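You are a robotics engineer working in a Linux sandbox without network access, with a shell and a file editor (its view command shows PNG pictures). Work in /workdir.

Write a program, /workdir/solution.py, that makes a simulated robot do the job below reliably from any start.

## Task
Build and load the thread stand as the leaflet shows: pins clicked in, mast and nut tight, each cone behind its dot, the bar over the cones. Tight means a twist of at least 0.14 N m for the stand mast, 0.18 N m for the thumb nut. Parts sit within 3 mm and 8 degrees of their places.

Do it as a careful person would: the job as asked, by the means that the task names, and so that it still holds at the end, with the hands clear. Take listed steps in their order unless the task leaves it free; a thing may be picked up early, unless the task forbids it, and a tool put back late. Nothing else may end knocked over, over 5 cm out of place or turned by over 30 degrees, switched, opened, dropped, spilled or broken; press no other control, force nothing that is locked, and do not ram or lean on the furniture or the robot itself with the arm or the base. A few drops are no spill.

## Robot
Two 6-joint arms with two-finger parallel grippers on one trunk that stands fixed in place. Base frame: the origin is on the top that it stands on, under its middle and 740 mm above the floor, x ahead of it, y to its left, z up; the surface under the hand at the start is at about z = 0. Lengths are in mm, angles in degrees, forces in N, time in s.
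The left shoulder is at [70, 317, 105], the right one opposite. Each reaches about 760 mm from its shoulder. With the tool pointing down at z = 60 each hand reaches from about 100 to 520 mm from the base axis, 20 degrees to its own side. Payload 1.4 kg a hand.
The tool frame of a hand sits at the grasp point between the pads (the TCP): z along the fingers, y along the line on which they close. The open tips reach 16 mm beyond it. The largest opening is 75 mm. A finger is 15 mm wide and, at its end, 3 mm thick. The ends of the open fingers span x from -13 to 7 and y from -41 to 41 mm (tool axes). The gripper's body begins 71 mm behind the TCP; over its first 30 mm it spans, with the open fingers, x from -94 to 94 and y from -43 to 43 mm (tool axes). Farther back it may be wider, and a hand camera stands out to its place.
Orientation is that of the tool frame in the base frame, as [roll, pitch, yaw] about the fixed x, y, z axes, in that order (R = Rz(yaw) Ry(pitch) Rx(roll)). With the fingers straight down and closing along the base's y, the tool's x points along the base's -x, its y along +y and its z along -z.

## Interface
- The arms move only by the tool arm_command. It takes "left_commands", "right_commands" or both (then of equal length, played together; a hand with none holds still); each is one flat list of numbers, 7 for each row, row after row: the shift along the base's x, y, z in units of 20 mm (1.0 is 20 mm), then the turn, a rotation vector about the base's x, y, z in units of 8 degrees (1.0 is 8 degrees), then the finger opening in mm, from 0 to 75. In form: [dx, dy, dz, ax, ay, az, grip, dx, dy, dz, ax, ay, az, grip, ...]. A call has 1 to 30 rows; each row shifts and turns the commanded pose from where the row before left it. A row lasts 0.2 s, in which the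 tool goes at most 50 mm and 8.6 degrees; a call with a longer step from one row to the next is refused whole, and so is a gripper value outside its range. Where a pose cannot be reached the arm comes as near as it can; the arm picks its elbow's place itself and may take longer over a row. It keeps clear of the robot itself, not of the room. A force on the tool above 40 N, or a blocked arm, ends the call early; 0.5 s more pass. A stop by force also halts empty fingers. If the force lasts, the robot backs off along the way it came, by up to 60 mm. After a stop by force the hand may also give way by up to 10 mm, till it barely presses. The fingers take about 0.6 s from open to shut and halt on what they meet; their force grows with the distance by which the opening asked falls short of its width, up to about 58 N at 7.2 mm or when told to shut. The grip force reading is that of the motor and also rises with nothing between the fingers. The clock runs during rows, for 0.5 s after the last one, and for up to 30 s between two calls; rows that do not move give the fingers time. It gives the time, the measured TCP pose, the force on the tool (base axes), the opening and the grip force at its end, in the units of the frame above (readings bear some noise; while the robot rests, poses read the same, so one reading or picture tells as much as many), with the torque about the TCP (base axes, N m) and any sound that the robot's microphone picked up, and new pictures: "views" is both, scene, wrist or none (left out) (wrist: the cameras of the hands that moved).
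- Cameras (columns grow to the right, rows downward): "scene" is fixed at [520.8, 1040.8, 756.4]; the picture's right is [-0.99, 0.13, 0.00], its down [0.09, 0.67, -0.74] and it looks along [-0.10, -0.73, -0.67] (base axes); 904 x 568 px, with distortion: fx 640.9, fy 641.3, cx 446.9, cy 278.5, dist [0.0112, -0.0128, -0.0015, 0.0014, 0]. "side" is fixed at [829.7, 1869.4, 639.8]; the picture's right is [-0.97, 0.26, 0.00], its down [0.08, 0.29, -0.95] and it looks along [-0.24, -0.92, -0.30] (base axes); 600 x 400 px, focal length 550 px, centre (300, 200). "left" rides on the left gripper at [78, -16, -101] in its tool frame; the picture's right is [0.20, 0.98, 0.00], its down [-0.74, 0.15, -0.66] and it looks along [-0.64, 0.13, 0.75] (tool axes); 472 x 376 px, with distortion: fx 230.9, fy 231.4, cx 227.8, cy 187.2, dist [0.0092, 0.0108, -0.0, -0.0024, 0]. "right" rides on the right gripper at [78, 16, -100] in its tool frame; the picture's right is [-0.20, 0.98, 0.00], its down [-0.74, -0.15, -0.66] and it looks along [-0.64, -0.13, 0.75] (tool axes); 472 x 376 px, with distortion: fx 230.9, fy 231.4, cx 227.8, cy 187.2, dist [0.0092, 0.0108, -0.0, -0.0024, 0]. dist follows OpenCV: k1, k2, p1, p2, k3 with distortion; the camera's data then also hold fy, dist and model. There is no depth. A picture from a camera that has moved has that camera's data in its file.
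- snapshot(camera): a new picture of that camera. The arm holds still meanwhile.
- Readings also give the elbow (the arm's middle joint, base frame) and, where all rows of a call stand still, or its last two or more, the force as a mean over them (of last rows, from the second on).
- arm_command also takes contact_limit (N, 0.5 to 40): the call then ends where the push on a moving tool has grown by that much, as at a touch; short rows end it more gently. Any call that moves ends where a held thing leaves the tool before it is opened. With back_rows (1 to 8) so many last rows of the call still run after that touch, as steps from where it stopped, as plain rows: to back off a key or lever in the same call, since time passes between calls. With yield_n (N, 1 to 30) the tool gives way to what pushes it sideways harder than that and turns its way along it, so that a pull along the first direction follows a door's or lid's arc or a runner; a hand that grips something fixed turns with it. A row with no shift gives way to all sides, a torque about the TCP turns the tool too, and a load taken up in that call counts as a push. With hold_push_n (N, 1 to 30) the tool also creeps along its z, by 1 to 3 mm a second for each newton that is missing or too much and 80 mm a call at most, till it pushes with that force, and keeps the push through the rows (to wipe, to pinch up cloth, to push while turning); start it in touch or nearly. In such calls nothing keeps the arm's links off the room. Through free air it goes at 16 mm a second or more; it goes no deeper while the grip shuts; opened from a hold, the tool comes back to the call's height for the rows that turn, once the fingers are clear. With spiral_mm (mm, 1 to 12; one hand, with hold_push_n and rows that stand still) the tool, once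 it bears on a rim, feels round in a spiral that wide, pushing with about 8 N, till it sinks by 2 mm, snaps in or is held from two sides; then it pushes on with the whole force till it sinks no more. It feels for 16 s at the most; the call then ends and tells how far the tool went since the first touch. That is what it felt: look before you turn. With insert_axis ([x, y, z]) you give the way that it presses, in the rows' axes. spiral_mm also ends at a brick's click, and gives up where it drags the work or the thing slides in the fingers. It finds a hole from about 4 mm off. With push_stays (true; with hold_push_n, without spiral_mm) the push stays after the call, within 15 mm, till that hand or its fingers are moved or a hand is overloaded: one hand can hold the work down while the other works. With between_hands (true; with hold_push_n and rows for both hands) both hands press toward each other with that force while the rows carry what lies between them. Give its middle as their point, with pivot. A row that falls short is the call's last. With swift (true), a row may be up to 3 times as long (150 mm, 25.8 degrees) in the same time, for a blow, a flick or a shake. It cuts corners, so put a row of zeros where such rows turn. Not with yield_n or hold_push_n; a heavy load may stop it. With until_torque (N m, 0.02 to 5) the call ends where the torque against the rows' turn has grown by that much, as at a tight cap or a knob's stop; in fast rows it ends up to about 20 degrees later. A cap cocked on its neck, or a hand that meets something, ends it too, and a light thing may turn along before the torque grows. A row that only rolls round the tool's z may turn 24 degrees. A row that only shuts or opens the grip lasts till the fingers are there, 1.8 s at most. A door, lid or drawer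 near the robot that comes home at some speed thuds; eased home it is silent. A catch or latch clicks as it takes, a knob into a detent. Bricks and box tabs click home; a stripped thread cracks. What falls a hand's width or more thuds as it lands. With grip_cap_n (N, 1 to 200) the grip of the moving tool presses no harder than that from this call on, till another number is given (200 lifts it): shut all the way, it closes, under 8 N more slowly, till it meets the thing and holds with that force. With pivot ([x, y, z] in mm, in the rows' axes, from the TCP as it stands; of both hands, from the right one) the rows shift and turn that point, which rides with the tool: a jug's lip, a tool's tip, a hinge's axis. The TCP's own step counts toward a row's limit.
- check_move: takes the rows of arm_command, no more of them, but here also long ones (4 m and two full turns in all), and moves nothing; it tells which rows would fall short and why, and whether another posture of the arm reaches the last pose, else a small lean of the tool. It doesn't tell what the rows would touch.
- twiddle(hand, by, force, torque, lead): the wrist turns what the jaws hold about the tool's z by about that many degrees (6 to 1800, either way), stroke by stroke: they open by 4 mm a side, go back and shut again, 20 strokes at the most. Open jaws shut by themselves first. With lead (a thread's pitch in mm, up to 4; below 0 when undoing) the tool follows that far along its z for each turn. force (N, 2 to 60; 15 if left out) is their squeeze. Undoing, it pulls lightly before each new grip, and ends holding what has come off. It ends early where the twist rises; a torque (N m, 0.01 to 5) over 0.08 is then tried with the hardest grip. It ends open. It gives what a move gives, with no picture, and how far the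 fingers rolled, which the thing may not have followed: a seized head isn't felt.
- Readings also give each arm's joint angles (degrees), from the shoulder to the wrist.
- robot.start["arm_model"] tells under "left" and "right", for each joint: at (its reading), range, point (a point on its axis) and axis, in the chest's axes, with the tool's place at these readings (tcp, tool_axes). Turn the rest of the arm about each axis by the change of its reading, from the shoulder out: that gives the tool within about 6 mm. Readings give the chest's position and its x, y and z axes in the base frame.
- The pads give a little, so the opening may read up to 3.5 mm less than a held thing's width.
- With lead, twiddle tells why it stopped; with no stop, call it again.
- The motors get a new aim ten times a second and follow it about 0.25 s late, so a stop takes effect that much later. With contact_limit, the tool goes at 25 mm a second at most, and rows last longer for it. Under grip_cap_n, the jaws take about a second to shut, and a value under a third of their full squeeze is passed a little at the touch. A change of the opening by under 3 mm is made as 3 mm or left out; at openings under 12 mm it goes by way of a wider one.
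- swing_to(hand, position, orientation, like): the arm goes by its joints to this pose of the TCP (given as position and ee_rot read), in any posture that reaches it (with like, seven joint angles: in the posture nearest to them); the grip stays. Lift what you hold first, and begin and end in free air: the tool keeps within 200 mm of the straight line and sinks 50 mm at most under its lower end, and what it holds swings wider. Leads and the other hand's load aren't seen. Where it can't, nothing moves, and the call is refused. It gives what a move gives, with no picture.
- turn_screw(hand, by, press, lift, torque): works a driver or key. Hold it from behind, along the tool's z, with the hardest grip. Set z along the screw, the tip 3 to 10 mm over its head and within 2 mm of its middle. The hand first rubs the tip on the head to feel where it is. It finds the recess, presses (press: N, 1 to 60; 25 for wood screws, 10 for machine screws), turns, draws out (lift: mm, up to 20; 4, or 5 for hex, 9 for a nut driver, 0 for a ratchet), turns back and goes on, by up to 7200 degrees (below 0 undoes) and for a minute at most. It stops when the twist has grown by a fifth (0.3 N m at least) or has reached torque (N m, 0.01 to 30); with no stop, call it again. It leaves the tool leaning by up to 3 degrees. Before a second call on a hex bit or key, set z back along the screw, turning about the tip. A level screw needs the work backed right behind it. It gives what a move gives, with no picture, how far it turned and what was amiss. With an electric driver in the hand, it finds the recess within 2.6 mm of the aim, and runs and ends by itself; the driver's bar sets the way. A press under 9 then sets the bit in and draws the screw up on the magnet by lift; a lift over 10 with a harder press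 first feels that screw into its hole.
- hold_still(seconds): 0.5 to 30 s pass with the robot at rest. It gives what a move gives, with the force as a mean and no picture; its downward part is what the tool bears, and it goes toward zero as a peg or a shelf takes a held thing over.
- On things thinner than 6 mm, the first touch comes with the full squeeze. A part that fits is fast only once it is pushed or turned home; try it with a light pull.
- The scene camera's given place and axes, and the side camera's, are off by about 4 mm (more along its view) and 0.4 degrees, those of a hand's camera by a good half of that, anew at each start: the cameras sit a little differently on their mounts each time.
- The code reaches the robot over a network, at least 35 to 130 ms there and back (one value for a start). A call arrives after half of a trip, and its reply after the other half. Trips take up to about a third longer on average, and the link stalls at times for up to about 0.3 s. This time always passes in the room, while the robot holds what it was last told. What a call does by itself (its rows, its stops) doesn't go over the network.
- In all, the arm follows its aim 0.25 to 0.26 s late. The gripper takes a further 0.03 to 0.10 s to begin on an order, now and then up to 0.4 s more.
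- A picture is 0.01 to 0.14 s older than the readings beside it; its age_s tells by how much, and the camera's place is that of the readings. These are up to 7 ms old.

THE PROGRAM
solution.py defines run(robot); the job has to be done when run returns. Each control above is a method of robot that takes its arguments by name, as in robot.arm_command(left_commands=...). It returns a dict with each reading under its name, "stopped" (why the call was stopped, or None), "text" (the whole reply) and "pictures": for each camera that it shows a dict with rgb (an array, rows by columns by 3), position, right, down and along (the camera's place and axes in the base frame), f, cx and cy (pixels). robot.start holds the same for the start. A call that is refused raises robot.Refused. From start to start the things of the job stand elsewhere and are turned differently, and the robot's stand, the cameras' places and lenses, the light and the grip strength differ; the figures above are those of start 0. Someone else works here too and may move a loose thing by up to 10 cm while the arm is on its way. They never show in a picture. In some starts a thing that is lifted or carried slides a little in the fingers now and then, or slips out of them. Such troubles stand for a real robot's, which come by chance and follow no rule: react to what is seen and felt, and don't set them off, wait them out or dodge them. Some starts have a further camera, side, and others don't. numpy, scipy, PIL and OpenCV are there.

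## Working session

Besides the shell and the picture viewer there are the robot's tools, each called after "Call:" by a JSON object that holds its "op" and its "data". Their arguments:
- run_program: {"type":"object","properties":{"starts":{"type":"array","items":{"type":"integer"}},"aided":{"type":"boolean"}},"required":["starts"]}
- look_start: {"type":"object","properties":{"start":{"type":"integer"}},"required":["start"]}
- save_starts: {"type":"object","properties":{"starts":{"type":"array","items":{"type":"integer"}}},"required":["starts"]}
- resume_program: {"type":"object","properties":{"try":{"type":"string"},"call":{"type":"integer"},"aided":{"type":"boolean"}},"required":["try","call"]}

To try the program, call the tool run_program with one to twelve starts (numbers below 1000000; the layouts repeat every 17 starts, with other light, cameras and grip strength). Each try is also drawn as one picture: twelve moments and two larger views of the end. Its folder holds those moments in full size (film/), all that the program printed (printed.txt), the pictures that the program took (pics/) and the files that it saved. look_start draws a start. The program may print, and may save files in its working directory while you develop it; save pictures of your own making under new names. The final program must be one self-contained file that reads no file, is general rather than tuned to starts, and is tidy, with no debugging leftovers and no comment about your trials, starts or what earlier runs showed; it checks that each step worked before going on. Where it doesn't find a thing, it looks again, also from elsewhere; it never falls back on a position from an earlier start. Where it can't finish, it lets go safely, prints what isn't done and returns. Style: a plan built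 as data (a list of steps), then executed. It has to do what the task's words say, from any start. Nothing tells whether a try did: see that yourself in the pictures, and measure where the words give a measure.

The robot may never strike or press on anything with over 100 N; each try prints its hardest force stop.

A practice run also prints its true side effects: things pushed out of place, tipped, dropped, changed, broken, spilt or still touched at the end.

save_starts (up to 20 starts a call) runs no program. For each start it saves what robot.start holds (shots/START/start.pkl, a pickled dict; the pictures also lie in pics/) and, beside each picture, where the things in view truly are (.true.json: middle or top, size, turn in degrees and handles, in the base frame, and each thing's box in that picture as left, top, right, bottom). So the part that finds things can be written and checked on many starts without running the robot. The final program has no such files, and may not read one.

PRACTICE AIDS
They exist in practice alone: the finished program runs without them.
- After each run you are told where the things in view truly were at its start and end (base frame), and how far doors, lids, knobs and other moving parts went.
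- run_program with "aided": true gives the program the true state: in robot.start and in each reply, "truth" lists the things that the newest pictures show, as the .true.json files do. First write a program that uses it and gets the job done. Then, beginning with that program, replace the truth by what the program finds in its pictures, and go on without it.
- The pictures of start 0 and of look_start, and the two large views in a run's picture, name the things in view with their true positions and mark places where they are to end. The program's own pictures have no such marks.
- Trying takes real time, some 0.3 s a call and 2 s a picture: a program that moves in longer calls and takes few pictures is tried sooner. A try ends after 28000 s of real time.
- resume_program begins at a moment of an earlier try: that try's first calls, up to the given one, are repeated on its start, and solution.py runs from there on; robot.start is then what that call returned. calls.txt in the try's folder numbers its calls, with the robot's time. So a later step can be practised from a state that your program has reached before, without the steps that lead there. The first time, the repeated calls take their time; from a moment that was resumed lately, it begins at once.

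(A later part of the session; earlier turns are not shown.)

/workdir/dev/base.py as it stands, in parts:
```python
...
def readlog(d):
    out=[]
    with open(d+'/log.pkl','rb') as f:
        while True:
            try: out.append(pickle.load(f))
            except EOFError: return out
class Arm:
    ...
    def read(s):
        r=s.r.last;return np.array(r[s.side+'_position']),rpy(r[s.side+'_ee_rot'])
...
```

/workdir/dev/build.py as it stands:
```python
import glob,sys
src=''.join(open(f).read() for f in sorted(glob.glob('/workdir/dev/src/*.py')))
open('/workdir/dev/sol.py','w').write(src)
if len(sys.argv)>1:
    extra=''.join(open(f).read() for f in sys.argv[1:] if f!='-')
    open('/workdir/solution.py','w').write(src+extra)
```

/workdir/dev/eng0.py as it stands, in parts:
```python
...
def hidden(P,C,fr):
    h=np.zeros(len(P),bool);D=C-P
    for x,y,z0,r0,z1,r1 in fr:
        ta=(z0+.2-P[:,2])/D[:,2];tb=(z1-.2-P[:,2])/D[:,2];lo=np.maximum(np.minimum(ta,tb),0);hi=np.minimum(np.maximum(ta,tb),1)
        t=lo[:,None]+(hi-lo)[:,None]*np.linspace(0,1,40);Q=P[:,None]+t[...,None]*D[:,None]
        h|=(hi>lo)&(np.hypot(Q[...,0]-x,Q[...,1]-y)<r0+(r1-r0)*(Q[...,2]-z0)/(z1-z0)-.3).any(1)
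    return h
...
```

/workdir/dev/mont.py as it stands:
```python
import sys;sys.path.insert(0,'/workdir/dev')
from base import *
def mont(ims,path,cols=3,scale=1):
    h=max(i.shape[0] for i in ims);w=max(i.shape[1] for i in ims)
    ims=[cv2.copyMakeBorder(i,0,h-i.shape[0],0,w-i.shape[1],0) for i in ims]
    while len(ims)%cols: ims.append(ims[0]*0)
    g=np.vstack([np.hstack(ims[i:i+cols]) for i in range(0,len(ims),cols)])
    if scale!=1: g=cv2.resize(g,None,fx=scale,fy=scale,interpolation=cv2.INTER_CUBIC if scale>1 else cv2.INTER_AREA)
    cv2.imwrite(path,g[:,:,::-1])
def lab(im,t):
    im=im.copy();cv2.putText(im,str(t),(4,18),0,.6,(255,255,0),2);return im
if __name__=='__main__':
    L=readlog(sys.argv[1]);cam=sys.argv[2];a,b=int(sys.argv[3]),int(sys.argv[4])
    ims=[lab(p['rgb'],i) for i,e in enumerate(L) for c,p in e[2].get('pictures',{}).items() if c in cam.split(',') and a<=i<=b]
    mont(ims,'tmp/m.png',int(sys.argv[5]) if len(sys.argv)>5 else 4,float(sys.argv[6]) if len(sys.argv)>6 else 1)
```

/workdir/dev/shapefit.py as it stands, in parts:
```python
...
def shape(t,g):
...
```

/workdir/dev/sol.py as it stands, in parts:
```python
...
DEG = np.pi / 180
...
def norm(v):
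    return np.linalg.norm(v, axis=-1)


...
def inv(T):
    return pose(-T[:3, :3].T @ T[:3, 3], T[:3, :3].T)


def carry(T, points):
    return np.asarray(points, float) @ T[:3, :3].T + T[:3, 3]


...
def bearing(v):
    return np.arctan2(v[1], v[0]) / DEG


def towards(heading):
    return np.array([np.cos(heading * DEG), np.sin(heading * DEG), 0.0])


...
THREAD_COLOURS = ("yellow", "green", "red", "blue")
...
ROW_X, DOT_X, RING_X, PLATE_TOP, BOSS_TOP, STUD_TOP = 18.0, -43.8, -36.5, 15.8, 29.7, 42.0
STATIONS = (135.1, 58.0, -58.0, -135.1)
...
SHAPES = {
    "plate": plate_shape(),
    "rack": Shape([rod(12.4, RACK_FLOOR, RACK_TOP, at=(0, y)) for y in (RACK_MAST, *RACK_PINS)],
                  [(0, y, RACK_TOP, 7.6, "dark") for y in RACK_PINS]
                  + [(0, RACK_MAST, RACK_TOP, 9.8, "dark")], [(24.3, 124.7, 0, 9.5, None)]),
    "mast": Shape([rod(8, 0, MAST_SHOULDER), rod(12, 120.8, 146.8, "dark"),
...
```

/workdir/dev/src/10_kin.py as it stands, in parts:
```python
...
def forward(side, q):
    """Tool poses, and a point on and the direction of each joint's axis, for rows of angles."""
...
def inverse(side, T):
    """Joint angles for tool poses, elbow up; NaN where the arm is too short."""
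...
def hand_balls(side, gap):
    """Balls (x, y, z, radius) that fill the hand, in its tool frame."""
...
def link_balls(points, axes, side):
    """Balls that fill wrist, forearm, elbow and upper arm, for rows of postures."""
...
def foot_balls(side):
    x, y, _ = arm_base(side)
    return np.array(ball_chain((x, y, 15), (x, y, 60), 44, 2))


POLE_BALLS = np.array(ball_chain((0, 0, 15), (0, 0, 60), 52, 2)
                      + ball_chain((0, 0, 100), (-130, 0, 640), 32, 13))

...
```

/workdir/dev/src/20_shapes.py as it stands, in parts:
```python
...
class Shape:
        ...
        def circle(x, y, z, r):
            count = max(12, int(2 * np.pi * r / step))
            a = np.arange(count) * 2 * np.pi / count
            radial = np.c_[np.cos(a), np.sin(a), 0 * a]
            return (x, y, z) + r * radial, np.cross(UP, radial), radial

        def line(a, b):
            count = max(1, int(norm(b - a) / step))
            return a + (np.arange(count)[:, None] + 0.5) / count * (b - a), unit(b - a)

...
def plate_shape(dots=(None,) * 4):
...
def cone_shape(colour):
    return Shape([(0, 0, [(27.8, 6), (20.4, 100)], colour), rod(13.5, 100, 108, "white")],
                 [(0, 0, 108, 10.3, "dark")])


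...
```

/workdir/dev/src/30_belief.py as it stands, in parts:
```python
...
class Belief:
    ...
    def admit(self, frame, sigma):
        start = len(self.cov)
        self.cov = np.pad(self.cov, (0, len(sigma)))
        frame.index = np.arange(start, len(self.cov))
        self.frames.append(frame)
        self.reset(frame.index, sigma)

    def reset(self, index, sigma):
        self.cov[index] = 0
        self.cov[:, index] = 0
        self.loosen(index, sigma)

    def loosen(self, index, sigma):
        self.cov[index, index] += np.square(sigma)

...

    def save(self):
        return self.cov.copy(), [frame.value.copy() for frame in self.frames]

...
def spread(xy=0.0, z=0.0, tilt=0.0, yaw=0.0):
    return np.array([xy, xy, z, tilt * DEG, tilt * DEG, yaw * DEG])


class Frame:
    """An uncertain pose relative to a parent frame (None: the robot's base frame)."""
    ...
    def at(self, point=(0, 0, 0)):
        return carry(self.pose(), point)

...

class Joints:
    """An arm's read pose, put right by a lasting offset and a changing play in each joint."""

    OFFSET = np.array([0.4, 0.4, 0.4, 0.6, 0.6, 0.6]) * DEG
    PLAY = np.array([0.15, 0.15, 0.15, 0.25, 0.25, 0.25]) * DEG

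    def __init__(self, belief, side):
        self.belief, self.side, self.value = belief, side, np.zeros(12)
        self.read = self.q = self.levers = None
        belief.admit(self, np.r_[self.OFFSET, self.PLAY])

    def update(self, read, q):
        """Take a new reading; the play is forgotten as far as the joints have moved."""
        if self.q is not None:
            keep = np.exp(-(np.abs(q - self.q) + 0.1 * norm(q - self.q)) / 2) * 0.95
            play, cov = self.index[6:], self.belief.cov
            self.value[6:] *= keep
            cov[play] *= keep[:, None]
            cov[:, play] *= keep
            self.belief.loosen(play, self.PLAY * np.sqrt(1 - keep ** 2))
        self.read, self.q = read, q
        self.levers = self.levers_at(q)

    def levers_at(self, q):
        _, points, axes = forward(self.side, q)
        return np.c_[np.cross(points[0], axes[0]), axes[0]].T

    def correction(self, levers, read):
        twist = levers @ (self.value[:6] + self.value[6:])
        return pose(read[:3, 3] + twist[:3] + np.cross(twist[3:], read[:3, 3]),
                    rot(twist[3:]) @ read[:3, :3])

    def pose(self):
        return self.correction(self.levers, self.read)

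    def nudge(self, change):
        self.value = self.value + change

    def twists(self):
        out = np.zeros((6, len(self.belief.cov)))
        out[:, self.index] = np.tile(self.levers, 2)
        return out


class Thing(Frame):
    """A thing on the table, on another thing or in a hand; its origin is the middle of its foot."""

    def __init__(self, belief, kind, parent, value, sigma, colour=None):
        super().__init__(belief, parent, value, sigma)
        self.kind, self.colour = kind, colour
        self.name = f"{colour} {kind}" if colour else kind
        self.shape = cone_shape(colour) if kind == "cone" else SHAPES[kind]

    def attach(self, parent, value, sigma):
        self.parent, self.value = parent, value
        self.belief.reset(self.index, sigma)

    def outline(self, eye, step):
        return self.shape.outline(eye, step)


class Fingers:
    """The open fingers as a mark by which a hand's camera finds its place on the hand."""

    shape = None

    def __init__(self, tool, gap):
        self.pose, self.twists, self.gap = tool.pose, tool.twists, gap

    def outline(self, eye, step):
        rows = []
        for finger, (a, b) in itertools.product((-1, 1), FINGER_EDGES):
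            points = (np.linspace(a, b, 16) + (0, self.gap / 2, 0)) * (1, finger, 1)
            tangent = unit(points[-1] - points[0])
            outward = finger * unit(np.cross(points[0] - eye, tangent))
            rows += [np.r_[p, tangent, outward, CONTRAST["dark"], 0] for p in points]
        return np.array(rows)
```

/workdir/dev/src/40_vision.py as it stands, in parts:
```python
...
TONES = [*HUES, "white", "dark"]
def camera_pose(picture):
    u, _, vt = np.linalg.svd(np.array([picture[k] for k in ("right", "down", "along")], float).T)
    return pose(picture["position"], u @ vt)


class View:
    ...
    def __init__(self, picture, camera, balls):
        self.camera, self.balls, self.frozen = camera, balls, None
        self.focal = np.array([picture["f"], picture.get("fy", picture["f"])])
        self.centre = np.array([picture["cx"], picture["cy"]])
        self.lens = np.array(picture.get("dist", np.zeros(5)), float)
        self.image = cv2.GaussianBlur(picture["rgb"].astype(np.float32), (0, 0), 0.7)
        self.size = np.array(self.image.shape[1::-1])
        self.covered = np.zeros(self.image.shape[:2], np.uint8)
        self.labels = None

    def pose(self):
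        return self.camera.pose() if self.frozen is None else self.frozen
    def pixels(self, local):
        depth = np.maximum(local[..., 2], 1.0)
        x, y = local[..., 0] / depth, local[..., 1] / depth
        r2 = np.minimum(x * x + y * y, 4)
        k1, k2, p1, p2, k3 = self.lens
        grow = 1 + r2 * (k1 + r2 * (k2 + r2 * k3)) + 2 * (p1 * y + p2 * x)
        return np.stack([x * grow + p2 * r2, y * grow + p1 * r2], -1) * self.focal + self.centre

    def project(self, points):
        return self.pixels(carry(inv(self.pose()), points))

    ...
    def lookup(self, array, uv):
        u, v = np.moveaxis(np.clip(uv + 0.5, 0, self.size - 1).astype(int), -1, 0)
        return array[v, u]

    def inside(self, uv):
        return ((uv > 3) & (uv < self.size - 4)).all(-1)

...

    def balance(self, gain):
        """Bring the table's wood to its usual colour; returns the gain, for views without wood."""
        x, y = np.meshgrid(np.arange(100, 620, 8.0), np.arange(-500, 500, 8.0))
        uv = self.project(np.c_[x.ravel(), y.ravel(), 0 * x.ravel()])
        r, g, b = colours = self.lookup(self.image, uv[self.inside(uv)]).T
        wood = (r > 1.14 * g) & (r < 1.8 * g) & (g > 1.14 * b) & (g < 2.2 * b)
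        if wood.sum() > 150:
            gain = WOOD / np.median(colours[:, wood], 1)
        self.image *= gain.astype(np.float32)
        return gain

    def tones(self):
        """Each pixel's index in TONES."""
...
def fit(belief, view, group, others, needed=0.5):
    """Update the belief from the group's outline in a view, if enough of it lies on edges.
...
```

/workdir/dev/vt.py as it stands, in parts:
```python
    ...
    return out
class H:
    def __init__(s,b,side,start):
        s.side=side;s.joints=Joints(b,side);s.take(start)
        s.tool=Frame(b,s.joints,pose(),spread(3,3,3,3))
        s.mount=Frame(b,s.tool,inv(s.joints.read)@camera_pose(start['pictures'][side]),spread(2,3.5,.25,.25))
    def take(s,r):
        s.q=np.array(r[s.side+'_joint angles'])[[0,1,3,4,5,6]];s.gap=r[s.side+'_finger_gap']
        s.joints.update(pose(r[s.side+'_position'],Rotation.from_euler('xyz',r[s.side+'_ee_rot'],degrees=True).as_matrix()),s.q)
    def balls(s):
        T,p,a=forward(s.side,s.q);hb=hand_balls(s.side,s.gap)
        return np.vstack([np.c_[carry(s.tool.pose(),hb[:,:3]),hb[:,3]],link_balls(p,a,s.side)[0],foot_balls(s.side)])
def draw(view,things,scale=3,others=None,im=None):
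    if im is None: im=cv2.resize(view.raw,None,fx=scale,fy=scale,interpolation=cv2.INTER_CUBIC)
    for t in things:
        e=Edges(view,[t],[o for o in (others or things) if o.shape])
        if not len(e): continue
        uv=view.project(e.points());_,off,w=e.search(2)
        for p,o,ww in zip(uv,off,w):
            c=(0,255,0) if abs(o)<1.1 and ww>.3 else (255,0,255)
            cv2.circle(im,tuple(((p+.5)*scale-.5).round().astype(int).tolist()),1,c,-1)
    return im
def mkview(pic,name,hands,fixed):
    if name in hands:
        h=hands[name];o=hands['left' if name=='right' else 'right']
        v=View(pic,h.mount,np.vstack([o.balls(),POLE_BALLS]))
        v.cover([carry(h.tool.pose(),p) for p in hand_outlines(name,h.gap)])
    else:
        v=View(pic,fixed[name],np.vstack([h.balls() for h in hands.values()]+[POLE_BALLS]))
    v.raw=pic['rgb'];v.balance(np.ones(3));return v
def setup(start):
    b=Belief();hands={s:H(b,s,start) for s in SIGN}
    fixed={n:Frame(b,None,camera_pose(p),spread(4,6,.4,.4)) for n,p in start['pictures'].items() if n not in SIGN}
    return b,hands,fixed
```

View /workdir/tmp/m.png

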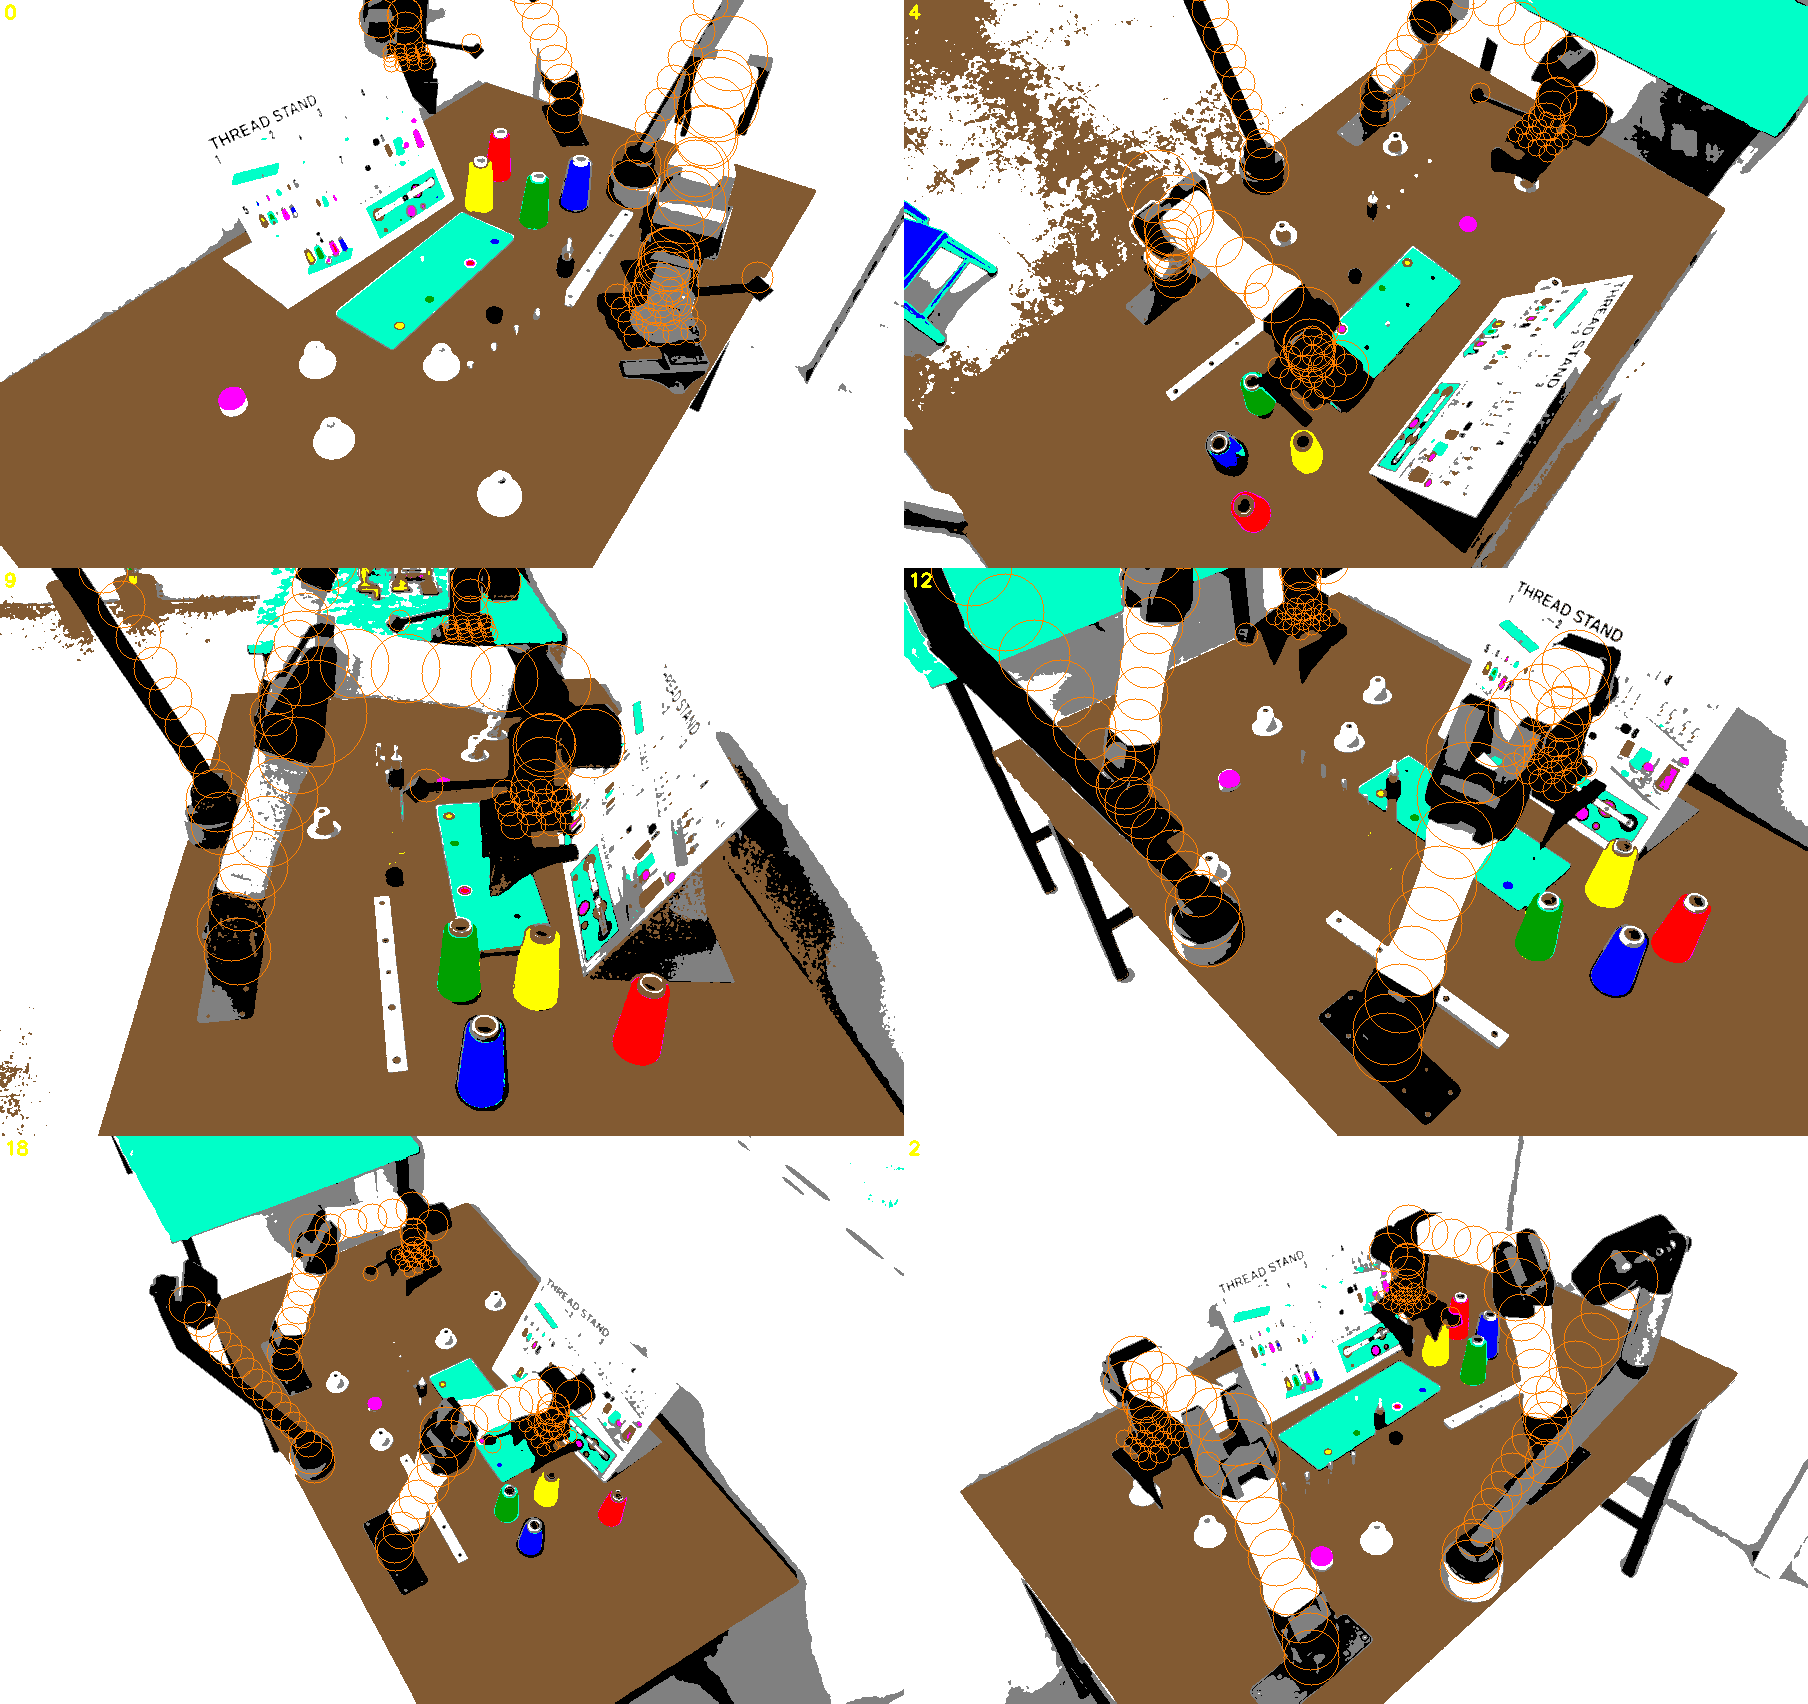

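```bash
cd /workdir && python3 - <<'EOF'
s=open('dev/src/30_belief.py').read()
a=s.index("class Joints:");b=s.index("class Thing(Frame):");c=s.index("class Fingers:")
s=s[:a]+'''class Joints:
    """An arm's read angles, put right by a lasting offset and a changing play in each joint."""

    OFFSET = np.array([0.4, 0.4, 0.4, 0.6, 0.6, 0.6])
    PLAY = np.array([0.15, 0.15, 0.15, 0.25, 0.25, 0.25])

    def __init__(self, belief, side, q):
        self.belief, self.side, self.q, self.value = belief, side, q, np.zeros(12)
        self.cached = (None, None)
        belief.admit(self, np.r_[self.OFFSET, self.PLAY])

    def update(self, q):
        """Take a new reading; the play is forgotten as far as the joints have moved."""
        keep = np.exp(-(np.abs(q - self.q) + 0.1 * norm(q - self.q)) / 2) * 0.97
        play, cov = self.index[6:], self.belief.cov
        self.value[6:] *= keep
        cov[play] *= keep[:, None]
        cov[:, play] *= keep
        self.belief.loosen(play, self.PLAY * np.sqrt(1 - keep ** 2))
        self.q = q

    def error(self):
        return self.value[:6] + self.value[6:]

    def solved(self):
        q = self.q + self.error()
        if not np.array_equal(q, self.cached[0]):
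            self.cached = q, [a[0] for a in forward(self.side, q)]
        return self.cached[1]

    def pose(self):
        return self.solved()[0]

    def nudge(self, change):
        self.value = self.value + change

    def twists(self):
        _, points, axes = self.solved()
        out = np.zeros((6, len(self.belief.cov)))
        out[:, self.index] = np.tile(np.c_[np.cross(points, axes), axes].T * DEG, 2)
        return out


class Thing(Frame):
    """A thing on the table, on another thing or in a hand; its origin is the middle of its foot."""

    def __init__(self, belief, kind, parent, value, sigma, colour=None):
        super().__init__(belief, parent, value, sigma)
        self.kind, self.colour = kind, colour
        self.name = f"{colour} {kind}" if colour else kind
        self.shape = cone_shape(colour) if kind == "cone" else SHAPES[kind]

    def put(self, parent, value, sigma):
        """Forget the thing's place and give it a new one."""
        self.parent, self.value = parent, value
        self.belief.reset(self.index, sigma)

    def hand_over(self, parent):
        """From now on the thing rides with another frame; what is known of its place is kept."""
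        T = self.pose()
        twists = self.twists() - (parent.twists() if parent else 0)
        twists[:3] -= np.cross(T[:3, 3], twists[3:].T).T
        change = np.eye(len(self.belief.cov))
        change[self.index] = np.vstack([T[:3, :3].T @ twists[:3], T[:3, :3].T @ twists[3:]])
        self.belief.cov = change @ self.belief.cov @ change.T
        self.parent, self.value = parent, inv(parent.pose()) @ T if parent else T

    def outline(self, eye, step):
        return self.shape.outline(eye, step)


'''+s[c:]
s=s.replace('''    def save(self):''','''    def observe(self, slopes, miss, sigma):
        """Learn that slopes @ errors equals miss."""
        slopes = np.atleast_2d(slopes)
        gain = self.cov @ slopes.T @ np.linalg.inv(
            slopes @ self.cov @ slopes.T + np.eye(len(slopes)) * np.square(sigma))
        self.cov = self.cov - gain @ slopes @ self.cov
        self.nudge(gain @ np.atleast_1d(miss))

    def drop_last(self):
        start = self.frames.pop().index[0]
        self.cov = self.cov[:start, :start]

    def save(self):''')
open('dev/src/30_belief.py','w').write(s)
s=open('dev/src/10_kin.py').read()
s=s.replace("(-130, 0, 640), 32, 13)","(-165, 0, 620), 32, 13)")
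open('dev/src/10_kin.py','w').write(s)
s=open('dev/vt.py').read()
a=s.index("class H:");b=s.index("def draw(")
s=s[:a]+'''class H:
    def __init__(s,b,side,start):
        s.side=side;s.joints=Joints(b,side,s.rd(start));s.take(start)
        s.tool=Frame(b,s.joints,pose(),spread(3,3,3,3))
        s.mount=Frame(b,s.tool,inv(s.joints.pose())@camera_pose(start['pictures'][side]),spread(2,3.5,.25,.25))
    def rd(s,r): return inverse(s.side,pose(r[s.side+'_position'],Rotation.from_euler('xyz',r[s.side+'_ee_rot'],degrees=True).as_matrix()))[0]
    def take(s,r):
        s.q=s.rd(r);s.gap=r[s.side+'_finger_gap'];s.joints.update(s.q)
    def balls(s):
        T,p,a=forward(s.side,s.q);hb=hand_balls(s.side,s.gap)
        return np.vstack([np.c_[carry(s.tool.pose(),hb[:,:3]),hb[:,3]],link_balls(p,a,s.side)[0],foot_balls(s.side)])
'''+s[b:]
open('dev/vt.py','w').write(s)
EOF
cat > dev/src/45_find.py <<'EOF'
# ---------------------------------------------------------------- finding things anew

CELL = 4.0
MAP_X, MAP_Y = np.meshgrid(np.arange(-60, 860, CELL), np.arange(-760, 760, CELL), indexing="ij")
# Level cuts through a thing (z, half width, half length or 0 if round, tone), and the band of
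# bare table round its foot (half width, half length).
CUTS = {"plate": ([(12, 56, 168, "mint")], (70, 183)),
        "bar": ([(8, 8, 146, "white")], (20, 160)),
        "cone": ([(15, 22, 0, None), (50, 20, 0, None), (85, 17, 0, None)], (36, 0)),
        "holder": ([(2, 25, 0, "white"), (20, 13, 0, "white"), (37, 11, 0, "white")], (36, 0)),
        "cushion": ([(25, 11, 0, "pink")], (28, 0)),
        "nut": ([(6, 10, 0, "dark"), (15, 10, 0, "dark")], (24, 0)),
        "mast": ([(135, 8, 0, "dark"), (152, 8, 0, "dark")], None)}


def stencil(half_width, half_length, yaw, band=False):
    """Weights that average a map over a disc or a turned rectangle, or a band round it."""
    reach = int(np.hypot(half_width, half_length) / CELL) + 3
    x, y = CELL * np.mgrid[-reach:reach + 1, -reach:reach + 1]
    c, s, _ = towards(yaw)
    depth = (np.maximum(np.abs(c * x + s * y) - half_width, np.abs(c * y - s * x) - half_length)
             if half_length else np.hypot(x, y) - half_width)
    weights = (np.abs(depth - CELL) <= CELL if band else depth <= 0).astype(np.float32)
    return weights / weights.sum()


def tone_map(view, z):
    """The tone that a view shows at each cell of a level plane; -1 where it shows none."""
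    if z not in view.maps:
        local = carry(inv(view.pose()), np.stack([MAP_X, MAP_Y, 0 * MAP_X + z], -1))
        uv = view.pixels(local)
        seen = view.inside(uv) & (local[..., 2] > 30) & (view.lookup(view.hidden(), uv) == 0)
        view.maps[z] = np.where(seen, view.lookup(view.tones(), uv), -1).astype(np.int8)
    return view.maps[z]


def evidence(views, z, values, otherwise):
    """The mean worth of the tones that the views show at each cell of a level plane."""
    table = np.array([values.get(tone, otherwise) for tone in TONES] + [0], np.float32)
    maps = [tone_map(view, z) for view in views]
    return sum(table[m] for m in maps) / (sum(m >= 0 for m in maps) + 0.3).astype(np.float32)


def candidates(views, kind, colour=None, count=6):
    """The poses on the table at which the views' tones best suit a thing."""
    cuts, band = CUTS[kind]
    tone = cuts[0][3] or colour
    layers = [evidence(views, z, {tone: 1, "wood": -1}, -0.2) for z, *_ in cuts]
    ground = evidence(views, 0, {tone: -1, "wood": 1}, 0)
    best, best_yaw = np.full(MAP_X.shape, -9.0), np.zeros(MAP_X.shape)
    for yaw in range(0, 180, 3) if cuts[0][2] else [0]:
        inner = np.mean([cv2.filter2D(layer, -1, stencil(*cut[1:3], yaw))
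                         for layer, cut in zip(layers, cuts)], 0)
        outer = cv2.filter2D(ground, -1, stencil(*band, yaw, True)) if band else 0
        merit = np.where(inner > 0.1, inner + 0.7 * outer, -9)
        best_yaw[merit > best] = yaw
        best = np.maximum(best, merit)
    found = []
    while len(found) < count and best.max() > 0.25:
        k = np.unravel_index(best.argmax(), best.shape)
        found.append(pose((MAP_X[k], MAP_Y[k], 0), yaw=best_yaw[k]))
        best[np.hypot(MAP_X - MAP_X[k], MAP_Y - MAP_Y[k]) < 30] = -9
    return found


def dot_colours(views, T):
    """The thread colour that the views show at each dot of a plate at T, and how clearly."""
    votes = np.zeros((len(STATIONS), len(TONES)))
    for view, x, y in itertools.product(views, (-4, 0, 4), (-4, 0, 4)):
        uv = view.project(carry(T, [(DOT_X + x, station + y, PLATE_TOP) for station in STATIONS]))
        seen = view.inside(uv) & (view.lookup(view.hidden(), uv) == 0)
        votes[range(len(STATIONS)), view.lookup(view.tones(), uv)] += seen
    votes[:, TONES.index("red")] += votes[:, TONES.index("pink")]
    order = max(itertools.permutations(THREAD_COLOURS),
                key=lambda o: sum(v[TONES.index(c)] for v, c in zip(votes, o)))
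    return order, np.array([v[TONES.index(c)] for v, c in zip(votes, order)])


EOF
python3 - <<'EOF'
s=open('/workdir/dev/src/40_vision.py').read()
s=s.replace("        self.labels = None\n\n    def pose","        self.labels, self.mask, self.maps = None, None, {}\n\n    def pose")
s=s.replace('''    def balance(self, gain):''','''    def hidden(self):
        """The mask of all that the robot hides."""
        if self.mask is None:
            self.mask = self.covered.copy()
            local = carry(inv(self.pose()), self.balls[:, :3])
            for uv, depth, radius in zip(self.pixels(local), local[:, 2], self.balls[:, 3]):
                if depth > 2 * radius:
                    cv2.circle(self.mask, uv.clip(-4000, 4000).astype(int).tolist(),
                               int(self.focal[0] * (radius + 3) / depth), 1, -1)
        return self.mask

    def balance(self, gain):''')
open('/workdir/dev/src/40_vision.py','w').write(s)
EOF
python3 dev/build.py
cat > tmp/t8.py <<'EOF'
import sys;sys.path.insert(0,'/workdir/dev')
from vt import *
ims=[];out={}
for n in range(0,35):
    r=pickle.load(open(f'shots/{n}/start.pkl','rb'));b,hands,fixed=setup(r)
    V=[mkview(r['pictures'][c],c,hands,fixed) for c in fixed]
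    t0=time.time()
    T=candidates(V,'plate')[0]
    T=max([T,T@pose(yaw=180)],key=lambda T:dot_colours(V,T)[1].sum())
    o,c=dot_colours(V,T)
    pl=Thing(b,'plate',None,T,spread(5,.1,.02,2));pl.shape=plate_shape(o)
    s=[fit(b,v,[pl],[pl],.5)[0] for v in V]
    print(n,pl.at(),round(bearing(pl.pose()[:3,0]),1),(pl.at()-T[:3,3])[:2],''.join(x[0] for x in o),c,[(a,round(float(x),2)) for a,x in s],'%.1f'%(time.time()-t0))
    out[n]=pl.pose()
    if n<17:
        v=V[0];X,Y=np.meshgrid(np.arange(450,-100,-2.),np.arange(350,-350,-2.),indexing='ij')
        uv=v.project(carry(pl.pose(),np.stack([X,Y,0*X],-1))).astype(np.float32)
        im=cv2.remap(v.raw,uv,None,1)
        for x in (100,200,300): cv2.line(im,(0,(450-x)//2),(350,(450-x)//2),(255,0,0))
        for y in (-200,-100,0,100,200): cv2.line(im,((350-y)//2,0),((350-y)//2,275),(255,0,0))
        ims.append(lab(im,n))
pickle.dump(out,open('tmp/plates.pkl','wb'))
mont(ims,'tmp/m.png',5)
EOF
python3 tmp/t8.py
```

```text
0 [437.71 197.33  -0.  ] -45.1 [1.71 1.33] ygrb [1. 2. 2. 1.] [(373, 0.99), (297, 0.88)] 0.7
1 [ 430.21 -102.92   -0.  ] 0.0 [-1.79  1.08] ygrb [8. 8. 8. 9.] [(396, 0.92), (166, 0.62)] 0.7
2 [ 420.6  -153.64   -0.  ] -0.2 [0.6  2.36] ygrb [3. 4. 5. 3.] [(350, 0.93), (194, 0.78)] 0.6
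3 [417.88 -45.74  -0.  ] 0.3 [ 1.88 -1.74] ygrb [0. 4. 3. 2.] [(221, 0.91), (208, 0.88)] 0.5
4 [419.18 -98.23  -0.  ] 0.1 [-0.82 -2.23] ygrb [0. 0. 1. 0.] [(289, 0.92), (134, 0.76)] 0.5
5 [ 426.85 -100.07   -0.  ] -0.1 [-5.15 -0.07] ygrb [0. 0. 0. 5.] [(147, 0.92), (224, 0.84)] 0.6
6 [419.46  20.05   0.  ] 0.0 [ -0.54 -11.95] ygrb [1. 2. 0. 0.] [(202, 0.87), (239, 0.86)] 0.5
7 [ 429.09 -107.     -0.  ] 0.1 [-2.91  5.  ] ygrb [0. 1. 1. 1.] [(294, 0.9), (124, 0.9)] 0.6
8 [428.08  -2.85  -0.  ] -0.2 [-3.92  1.15] ygrb [0. 0. 5. 4.] [(164, 0.78), (257, 0.91)] 0.5
9 [ 418.19 -139.48   -0.  ] -0.0 [-1.81 -7.48] ygrb [0. 0. 0. 0.] [(271, 0.73), (283, 0.66)] 0.6
10 [ 434.54 -151.76   -0.  ] 0.0 [-5.46  4.24] ygrb [0. 0. 0. 0.] [(416, 0.86), (225, 0.83)] 0.6
11 [ 413.13 -211.45   -0.  ] 0.0 [1.13 4.55] ygrb [3. 4. 6. 8.] [(325, 0.95), (297, 0.77)] 0.6
12 [444.88 -96.45  -0.  ] -0.4 [-11.12  -4.45] ygrb [0. 0. 0. 0.] [(168, 0.92), (249, 0.44)] 0.6
13 [ 421.82 -104.77   -0.  ] -0.0 [-2.18  3.23] ygrb [3. 3. 3. 2.] [(381, 0.9), (353, 0.91)] 0.6
14 [ 420.91 -199.2    -0.  ] -0.0 [ 0.91 -3.2 ] ygrb [ 9. 12. 12. 10.] [(364, 0.95), (316, 0.97)] 0.6
15 [420.61 -84.23   0.  ] 0.4 [-3.39 -8.23] ygrb [0. 0. 0. 1.] [(206, 0.84), (316, 0.93)] 0.6
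16 [422.35 -97.71  -0.  ] 0.1 [-1.65 -1.71] ygrb [6. 8. 2. 4.] [(184, 0.96), (314, 0.95)] 0.5
17 [439.47 194.63  -0.  ] -45.0 [-0.53  2.63] ygrb [3. 4. 3. 1.] [(370, 0.97), (318, 0.93)] 0.6
18 [422.07 -80.91  -0.  ] -179.8 [ 2.07 -0.91] ygrb [0. 0. 0. 0.] [(190, 0.56), (288, 0.55)] 0.5
19 [ 432.22 -161.96   -0.  ] 0.1 [-3.78 10.04] ygrb [0. 0. 0. 0.] [(292, 0.89), (186, 0.84)] 0.5
20 [424.85 -47.47   0.  ] 0.2 [-3.15 -3.47] ygrb [ 2.  7. 10.  6.] [(307, 0.93), (135, 0.91)] 0.5
21 [427.53 -99.56  -0.  ] 0.2 [-4.47 -3.56] ygrb [2. 0. 0. 4.] [(159, 0.92), (289, 0.85)] 0.5
22 [428.66 -98.91  -0.  ] 0.2 [-3.34  1.09] ygrb [1. 1. 1. 3.] [(298, 0.94), (180, 0.97)] 0.5
23 [419.98  20.39   0.  ] 179.4 [-0.02 -3.61] ygrb [0. 0. 0. 0.] [(260, 0.48), (120, 0.5)] 0.5
24 [418.31 -97.66  -0.  ] 0.0 [ 2.31 -1.66] ygrb [4. 6. 4. 5.] [(349, 0.95), (308, 0.87)] 0.6
25 [419.64  11.35  -0.  ] 0.0 [-0.36 -4.65] ygrb [0. 0. 3. 6.] [(229, 0.9), (177, 0.81)] 0.5
26 [ 424.66 -150.74   -0.  ] 0.2 [0.66 1.26] ygrb [4. 0. 0. 0.] [(225, 0.92), (220, 0.93)] 0.5
27 [ 425.1  -146.41   -0.  ] 0.2 [1.1  1.59] ygrb [1. 2. 0. 3.] [(412, 0.9), (220, 0.74)] 0.6
28 [ 412.86 -200.74   -0.  ] -0.1 [0.86 3.26] ygrb [2. 3. 5. 5.] [(371, 0.91), (192, 0.64)] 0.6
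29 [412.46 -99.12  -0.  ] 0.5 [0.46 0.88] ygrb [0. 0. 0. 0.] [(84, 0.68), (238, 0.77)] 0.5
30 [425.99 -95.57  -0.  ] 0.2 [ 1.99 -3.57] ygrb [ 8. 10. 10.  7.] [(366, 0.94), (270, 0.93)] 0.6
31 [ 426.03 -206.59   -0.  ] 0.2 [-1.97  5.41] ygrb [0. 0. 0. 0.] [(336, 0.87), (289, 0.84)] 0.6
32 [ 427.5 -114.4   -0. ] -0.1 [-4.5  9.6] ygrb [0. 0. 0. 0.] [(159, 0.76), (334, 0.83)] 0.5
33 [ 419.86 -100.33   -0.  ] 0.0 [-0.14 -0.33] ygrb [4. 9. 9. 9.] [(119, 0.87), (312, 0.96)] 0.5
34 [437.95 190.52  -0.  ] -45.0 [1.95 6.52] ygrb [1. 1. 1. 1.] [(395, 0.93), (300, 0.87)] 0.6
```

View /workdir/tmp/m.png

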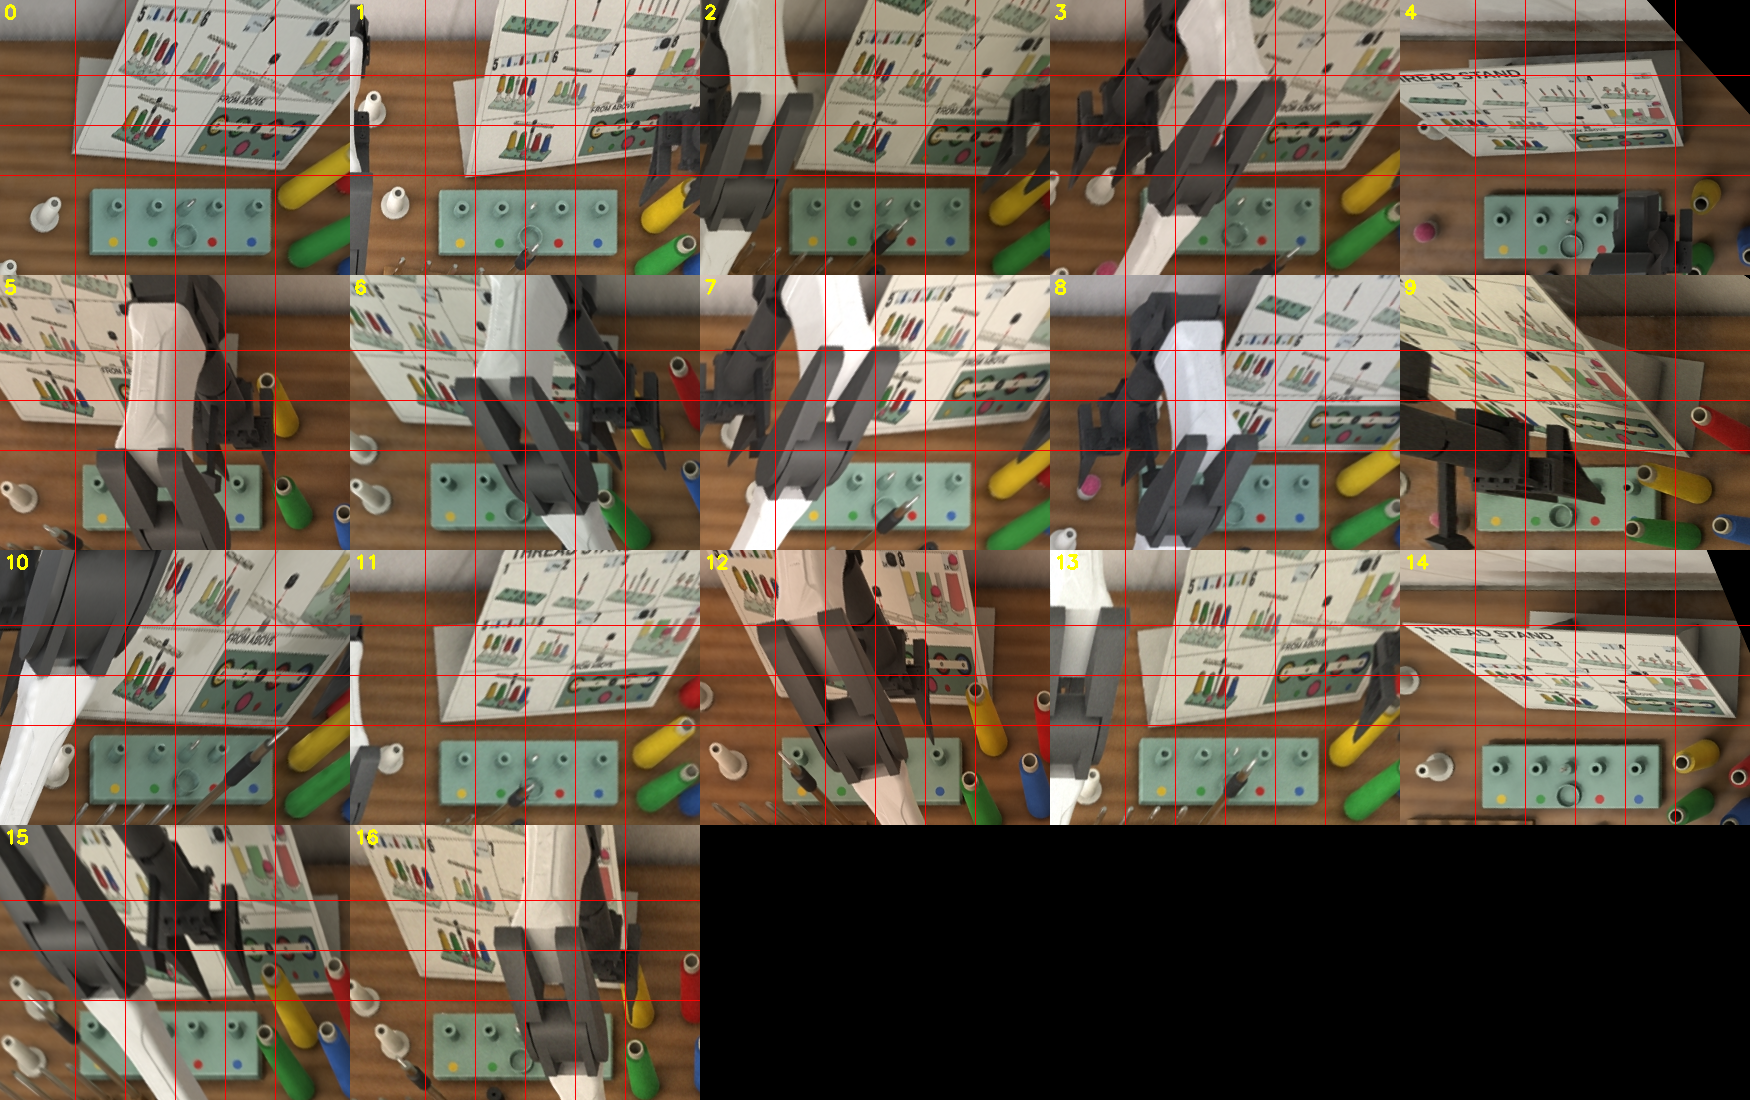

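```bash
cd /workdir && cat > tmp/t9.py <<'EOF'
import sys;sys.path.insert(0,'/workdir/dev')
from vt import *
from scipy.optimize import least_squares
r=pickle.load(open(f'shots/0/start.pkl','rb'));b,hands,fixed=setup(r)
v=mkview(r['pictures']['scene'],'scene',hands,fixed)
P=pickle.load(open('tmp/plates.pkl','rb'))[0]
uv=np.array([(289,307),(454,201),(395,55),(197,138),(224,259)],float)
def pts(x):
    T=P@pose((x[0],x[1],0),yaw=x[2]);u=np.array([np.sin(x[3]*DEG),0,np.cos(x[3]*DEG)])*x[5]
    return carry(T,[(0,x[4],0),(0,-x[4],0),u+(0,-x[4],0),u+(0,x[4],0),(x[6],x[4],0)])
s=least_squares(lambda x:(v.project(pts(x))-uv).ravel(),[120,0,0,25,210,300,190]);print(s.x,s.fun)
EOF
python3 tmp/t9.py
```

```text
[116.07   6.01  -4.99  30.6  207.63 300.88 188.32] [-0.8   0.83  0.25 -0.16 -0.55 -0.57  0.57  0.37  0.5  -0.64]
```

```bash
cd /workdir && grep -l '"base plate\|plate"' shots/*/pics/*.true.json | head -3; grep -oh '"name": "[^"]*"' shots/*/pics/*.true.json | sort | uniq -c; python3 - <<'EOF'
import sys;sys.path.insert(0,'/workdir/dev')
from base import *
L=readlog('runs/003_start1')
seen=set()
for n,k,r,t in L:
    if n not in seen:
        seen.add(n);print(n,{a:b for a,b in k.items() if 'commands' not in a},list(r.keys()));print(r.get('text','')[:900])
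L=readlog('runs/004_start1');print(L[13][2]['text'][:700]);print({k:v for k,v in L[3][2]['pictures']['right'].items() if k!='rgb'})
EOF
```

```text
    592 "name": "cone holder"
    148 "name": "guide bar"
    592 "name": "overlock cone"
    148 "name": "pin cushion"
    592 "name": "spool pin"
      4 "name": "stand base"
    148 "name": "stand mast"
    144 "name": "thumb nut"
start {} ['stopped', 'text', 't', 'left_position', 'left_ee_rot', 'left_force', 'left_torque', 'left_finger_gap', 'left_gripper_force', 'left_joint angles', 'left_elbow', 'right_position', 'right_ee_rot', 'right_force', 'right_torque', 'right_finger_gap', 'right_gripper_force', 'right_joint angles', 'right_elbow', 'chest position', 'chest axes', 'truth', 'pictures', 'arm_model']
t: 0.0
left_position: [396.9, 295.5, 126.0]
left_ee_rot: [-179.5, -0.4, -179.9]
left_force: [-0.2, 0.9, 0.3]
left_torque: [0.05, -0.02, -0.02]
left_finger_gap: 74.9
left_gripper_force: 0.1
left_joint angles: [0.5, 24.9, 0.0, 73.9, 81.6, 89.5, 0.6]
left_elbow: [191.1, 299.0, 344.0]
right_position: [396.1, -295.3, 124.2]
right_ee_rot: [179.7, -1.1, -179.8]
right_force: [0.4, -0.2, -0.3]
right_torque: [0.0, -0.02, -0.02]
right_finger_gap: 74.9
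right_gripper_force: 0.1
right_joint angles: [0.6, 25.4, 0.0, 73.8, 81.9, 89.7, 0.4]
right_elbow: [192.9, -299.0, 344.2]
chest position: [0.0, -0.0, 105.0]
chest axes: [[1.0, 0.0, 0.0], [0.0, 1.0, 0.0], [0.0, 0.0, 1.0]]
arm_command {} ['stopped', 'text', 't', 'left_position', 'left_ee_rot', 'left_force', 'left_mean force', 'left_torque', 'left_finger_gap', 'left_gripper_force', 'left_joint angles', 'left_elbow', 'right_position', 'right_ee_rot', 'right_force', 'right_mean force', 'right_torque', 'right_finger_gap', 'right_gripper_force', 'right_joint angles', 'right_elbow', "right joints allow a turn about the tool's z of", 'chest position', 'chest axes', 'truth', 'pictures']
t: 1.2
left_position: [397.0, 295.3, 126.0]
left_ee_rot: [-179.5, -0.4, -179.9]
left_force: [-0.5, 0.3, -0.8]
left_mean force: [-0.02, 0.11, 0.07]
left_torque: [-0.03, 0.0, 0.01]
left_finger_gap: 74.9
left_gripper_force: 0.0
left_joint angles: [0.5, 24.9, 0.0, 73.9, 81.5, 89.5, 0.6]
left_elbow: [191.1, 299.0, 344.0]
right_position: [396.2, -295.0, 124.2]
right_ee_rot: [179.7, -1.1, -179.7]
right_force: [0.2, 0.1, 0.0]
right_mean force: [0.08, 0.12, 0.1]
right_torque: [0.01, 0.0, 0.01]
right_finger_gap: 74.9
right_gripper_force: 0.1
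right_joint angles: [0.6, 25.4, 0.0, 73.8, 81.9, 89.7, 0.4]
right_elbow: [192.9, -299.0, 344.2]
right joints allow a turn about the tool's z of: [120.0, -120.0]
chest position: [0.0, -0.0, 105.0]
chest axes: [[1.0, 0.0, 0.0], [0.0, 1.0, 0.0], [0.0, 0.0, 1.0]]
t: 20.3
left_position: [397.6, 294.8, 169.0]
left_ee_rot: [-179.6, 14.5, 180.0]
left_force: [3.6, 0.4, 2.0]
left_torque: [-0.04, 0.05, -0.02]
left_finger_gap: 74.9
left_gripper_force: 0.0
left_joint angles: [0.7, 11.5, 0.0, 81.0, 73.0, 89.7, 0.6]
left_elbow: [132.9, 299.0, 364.1]
right_position: [193.9, -238.9, 75.5]
right_ee_rot: [-178.6, 5.5, -134.0]
right_force: [2.4, 0.8, 0.9]
right_torque: [-0.21, 0.67, 0.11]
right_finger_gap: 74.9
right_gripper_force: 0.1
right_joint angles: [29.2, -23.7, 0.0, 133.8, 64.2, 89.7, -16.8]
right_elbow: [-15.1, -342.2, 347.0]
right hand out of reach, approached as far as the arm can: row 9 (row 9: the arm would meet the robot's body; short by 1.0 mm and 6.0
{'position': array([ 306.4, -344.2,  235.8]), 'right': array([0.2 , 0.98, 0.03]), 'down': array([ 0.61, -0.15,  0.78]), 'along': array([ 0.77, -0.14, -0.62]), 'f': 230.9, 'cx': 227.8, 'cy': 187.2, 'fy': 231.4, 'dist': array([ 0.01,  0.01, -0.  , -0.  ,  0.  ]), 'model': 'radial', 'age_s': 0.037}
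```

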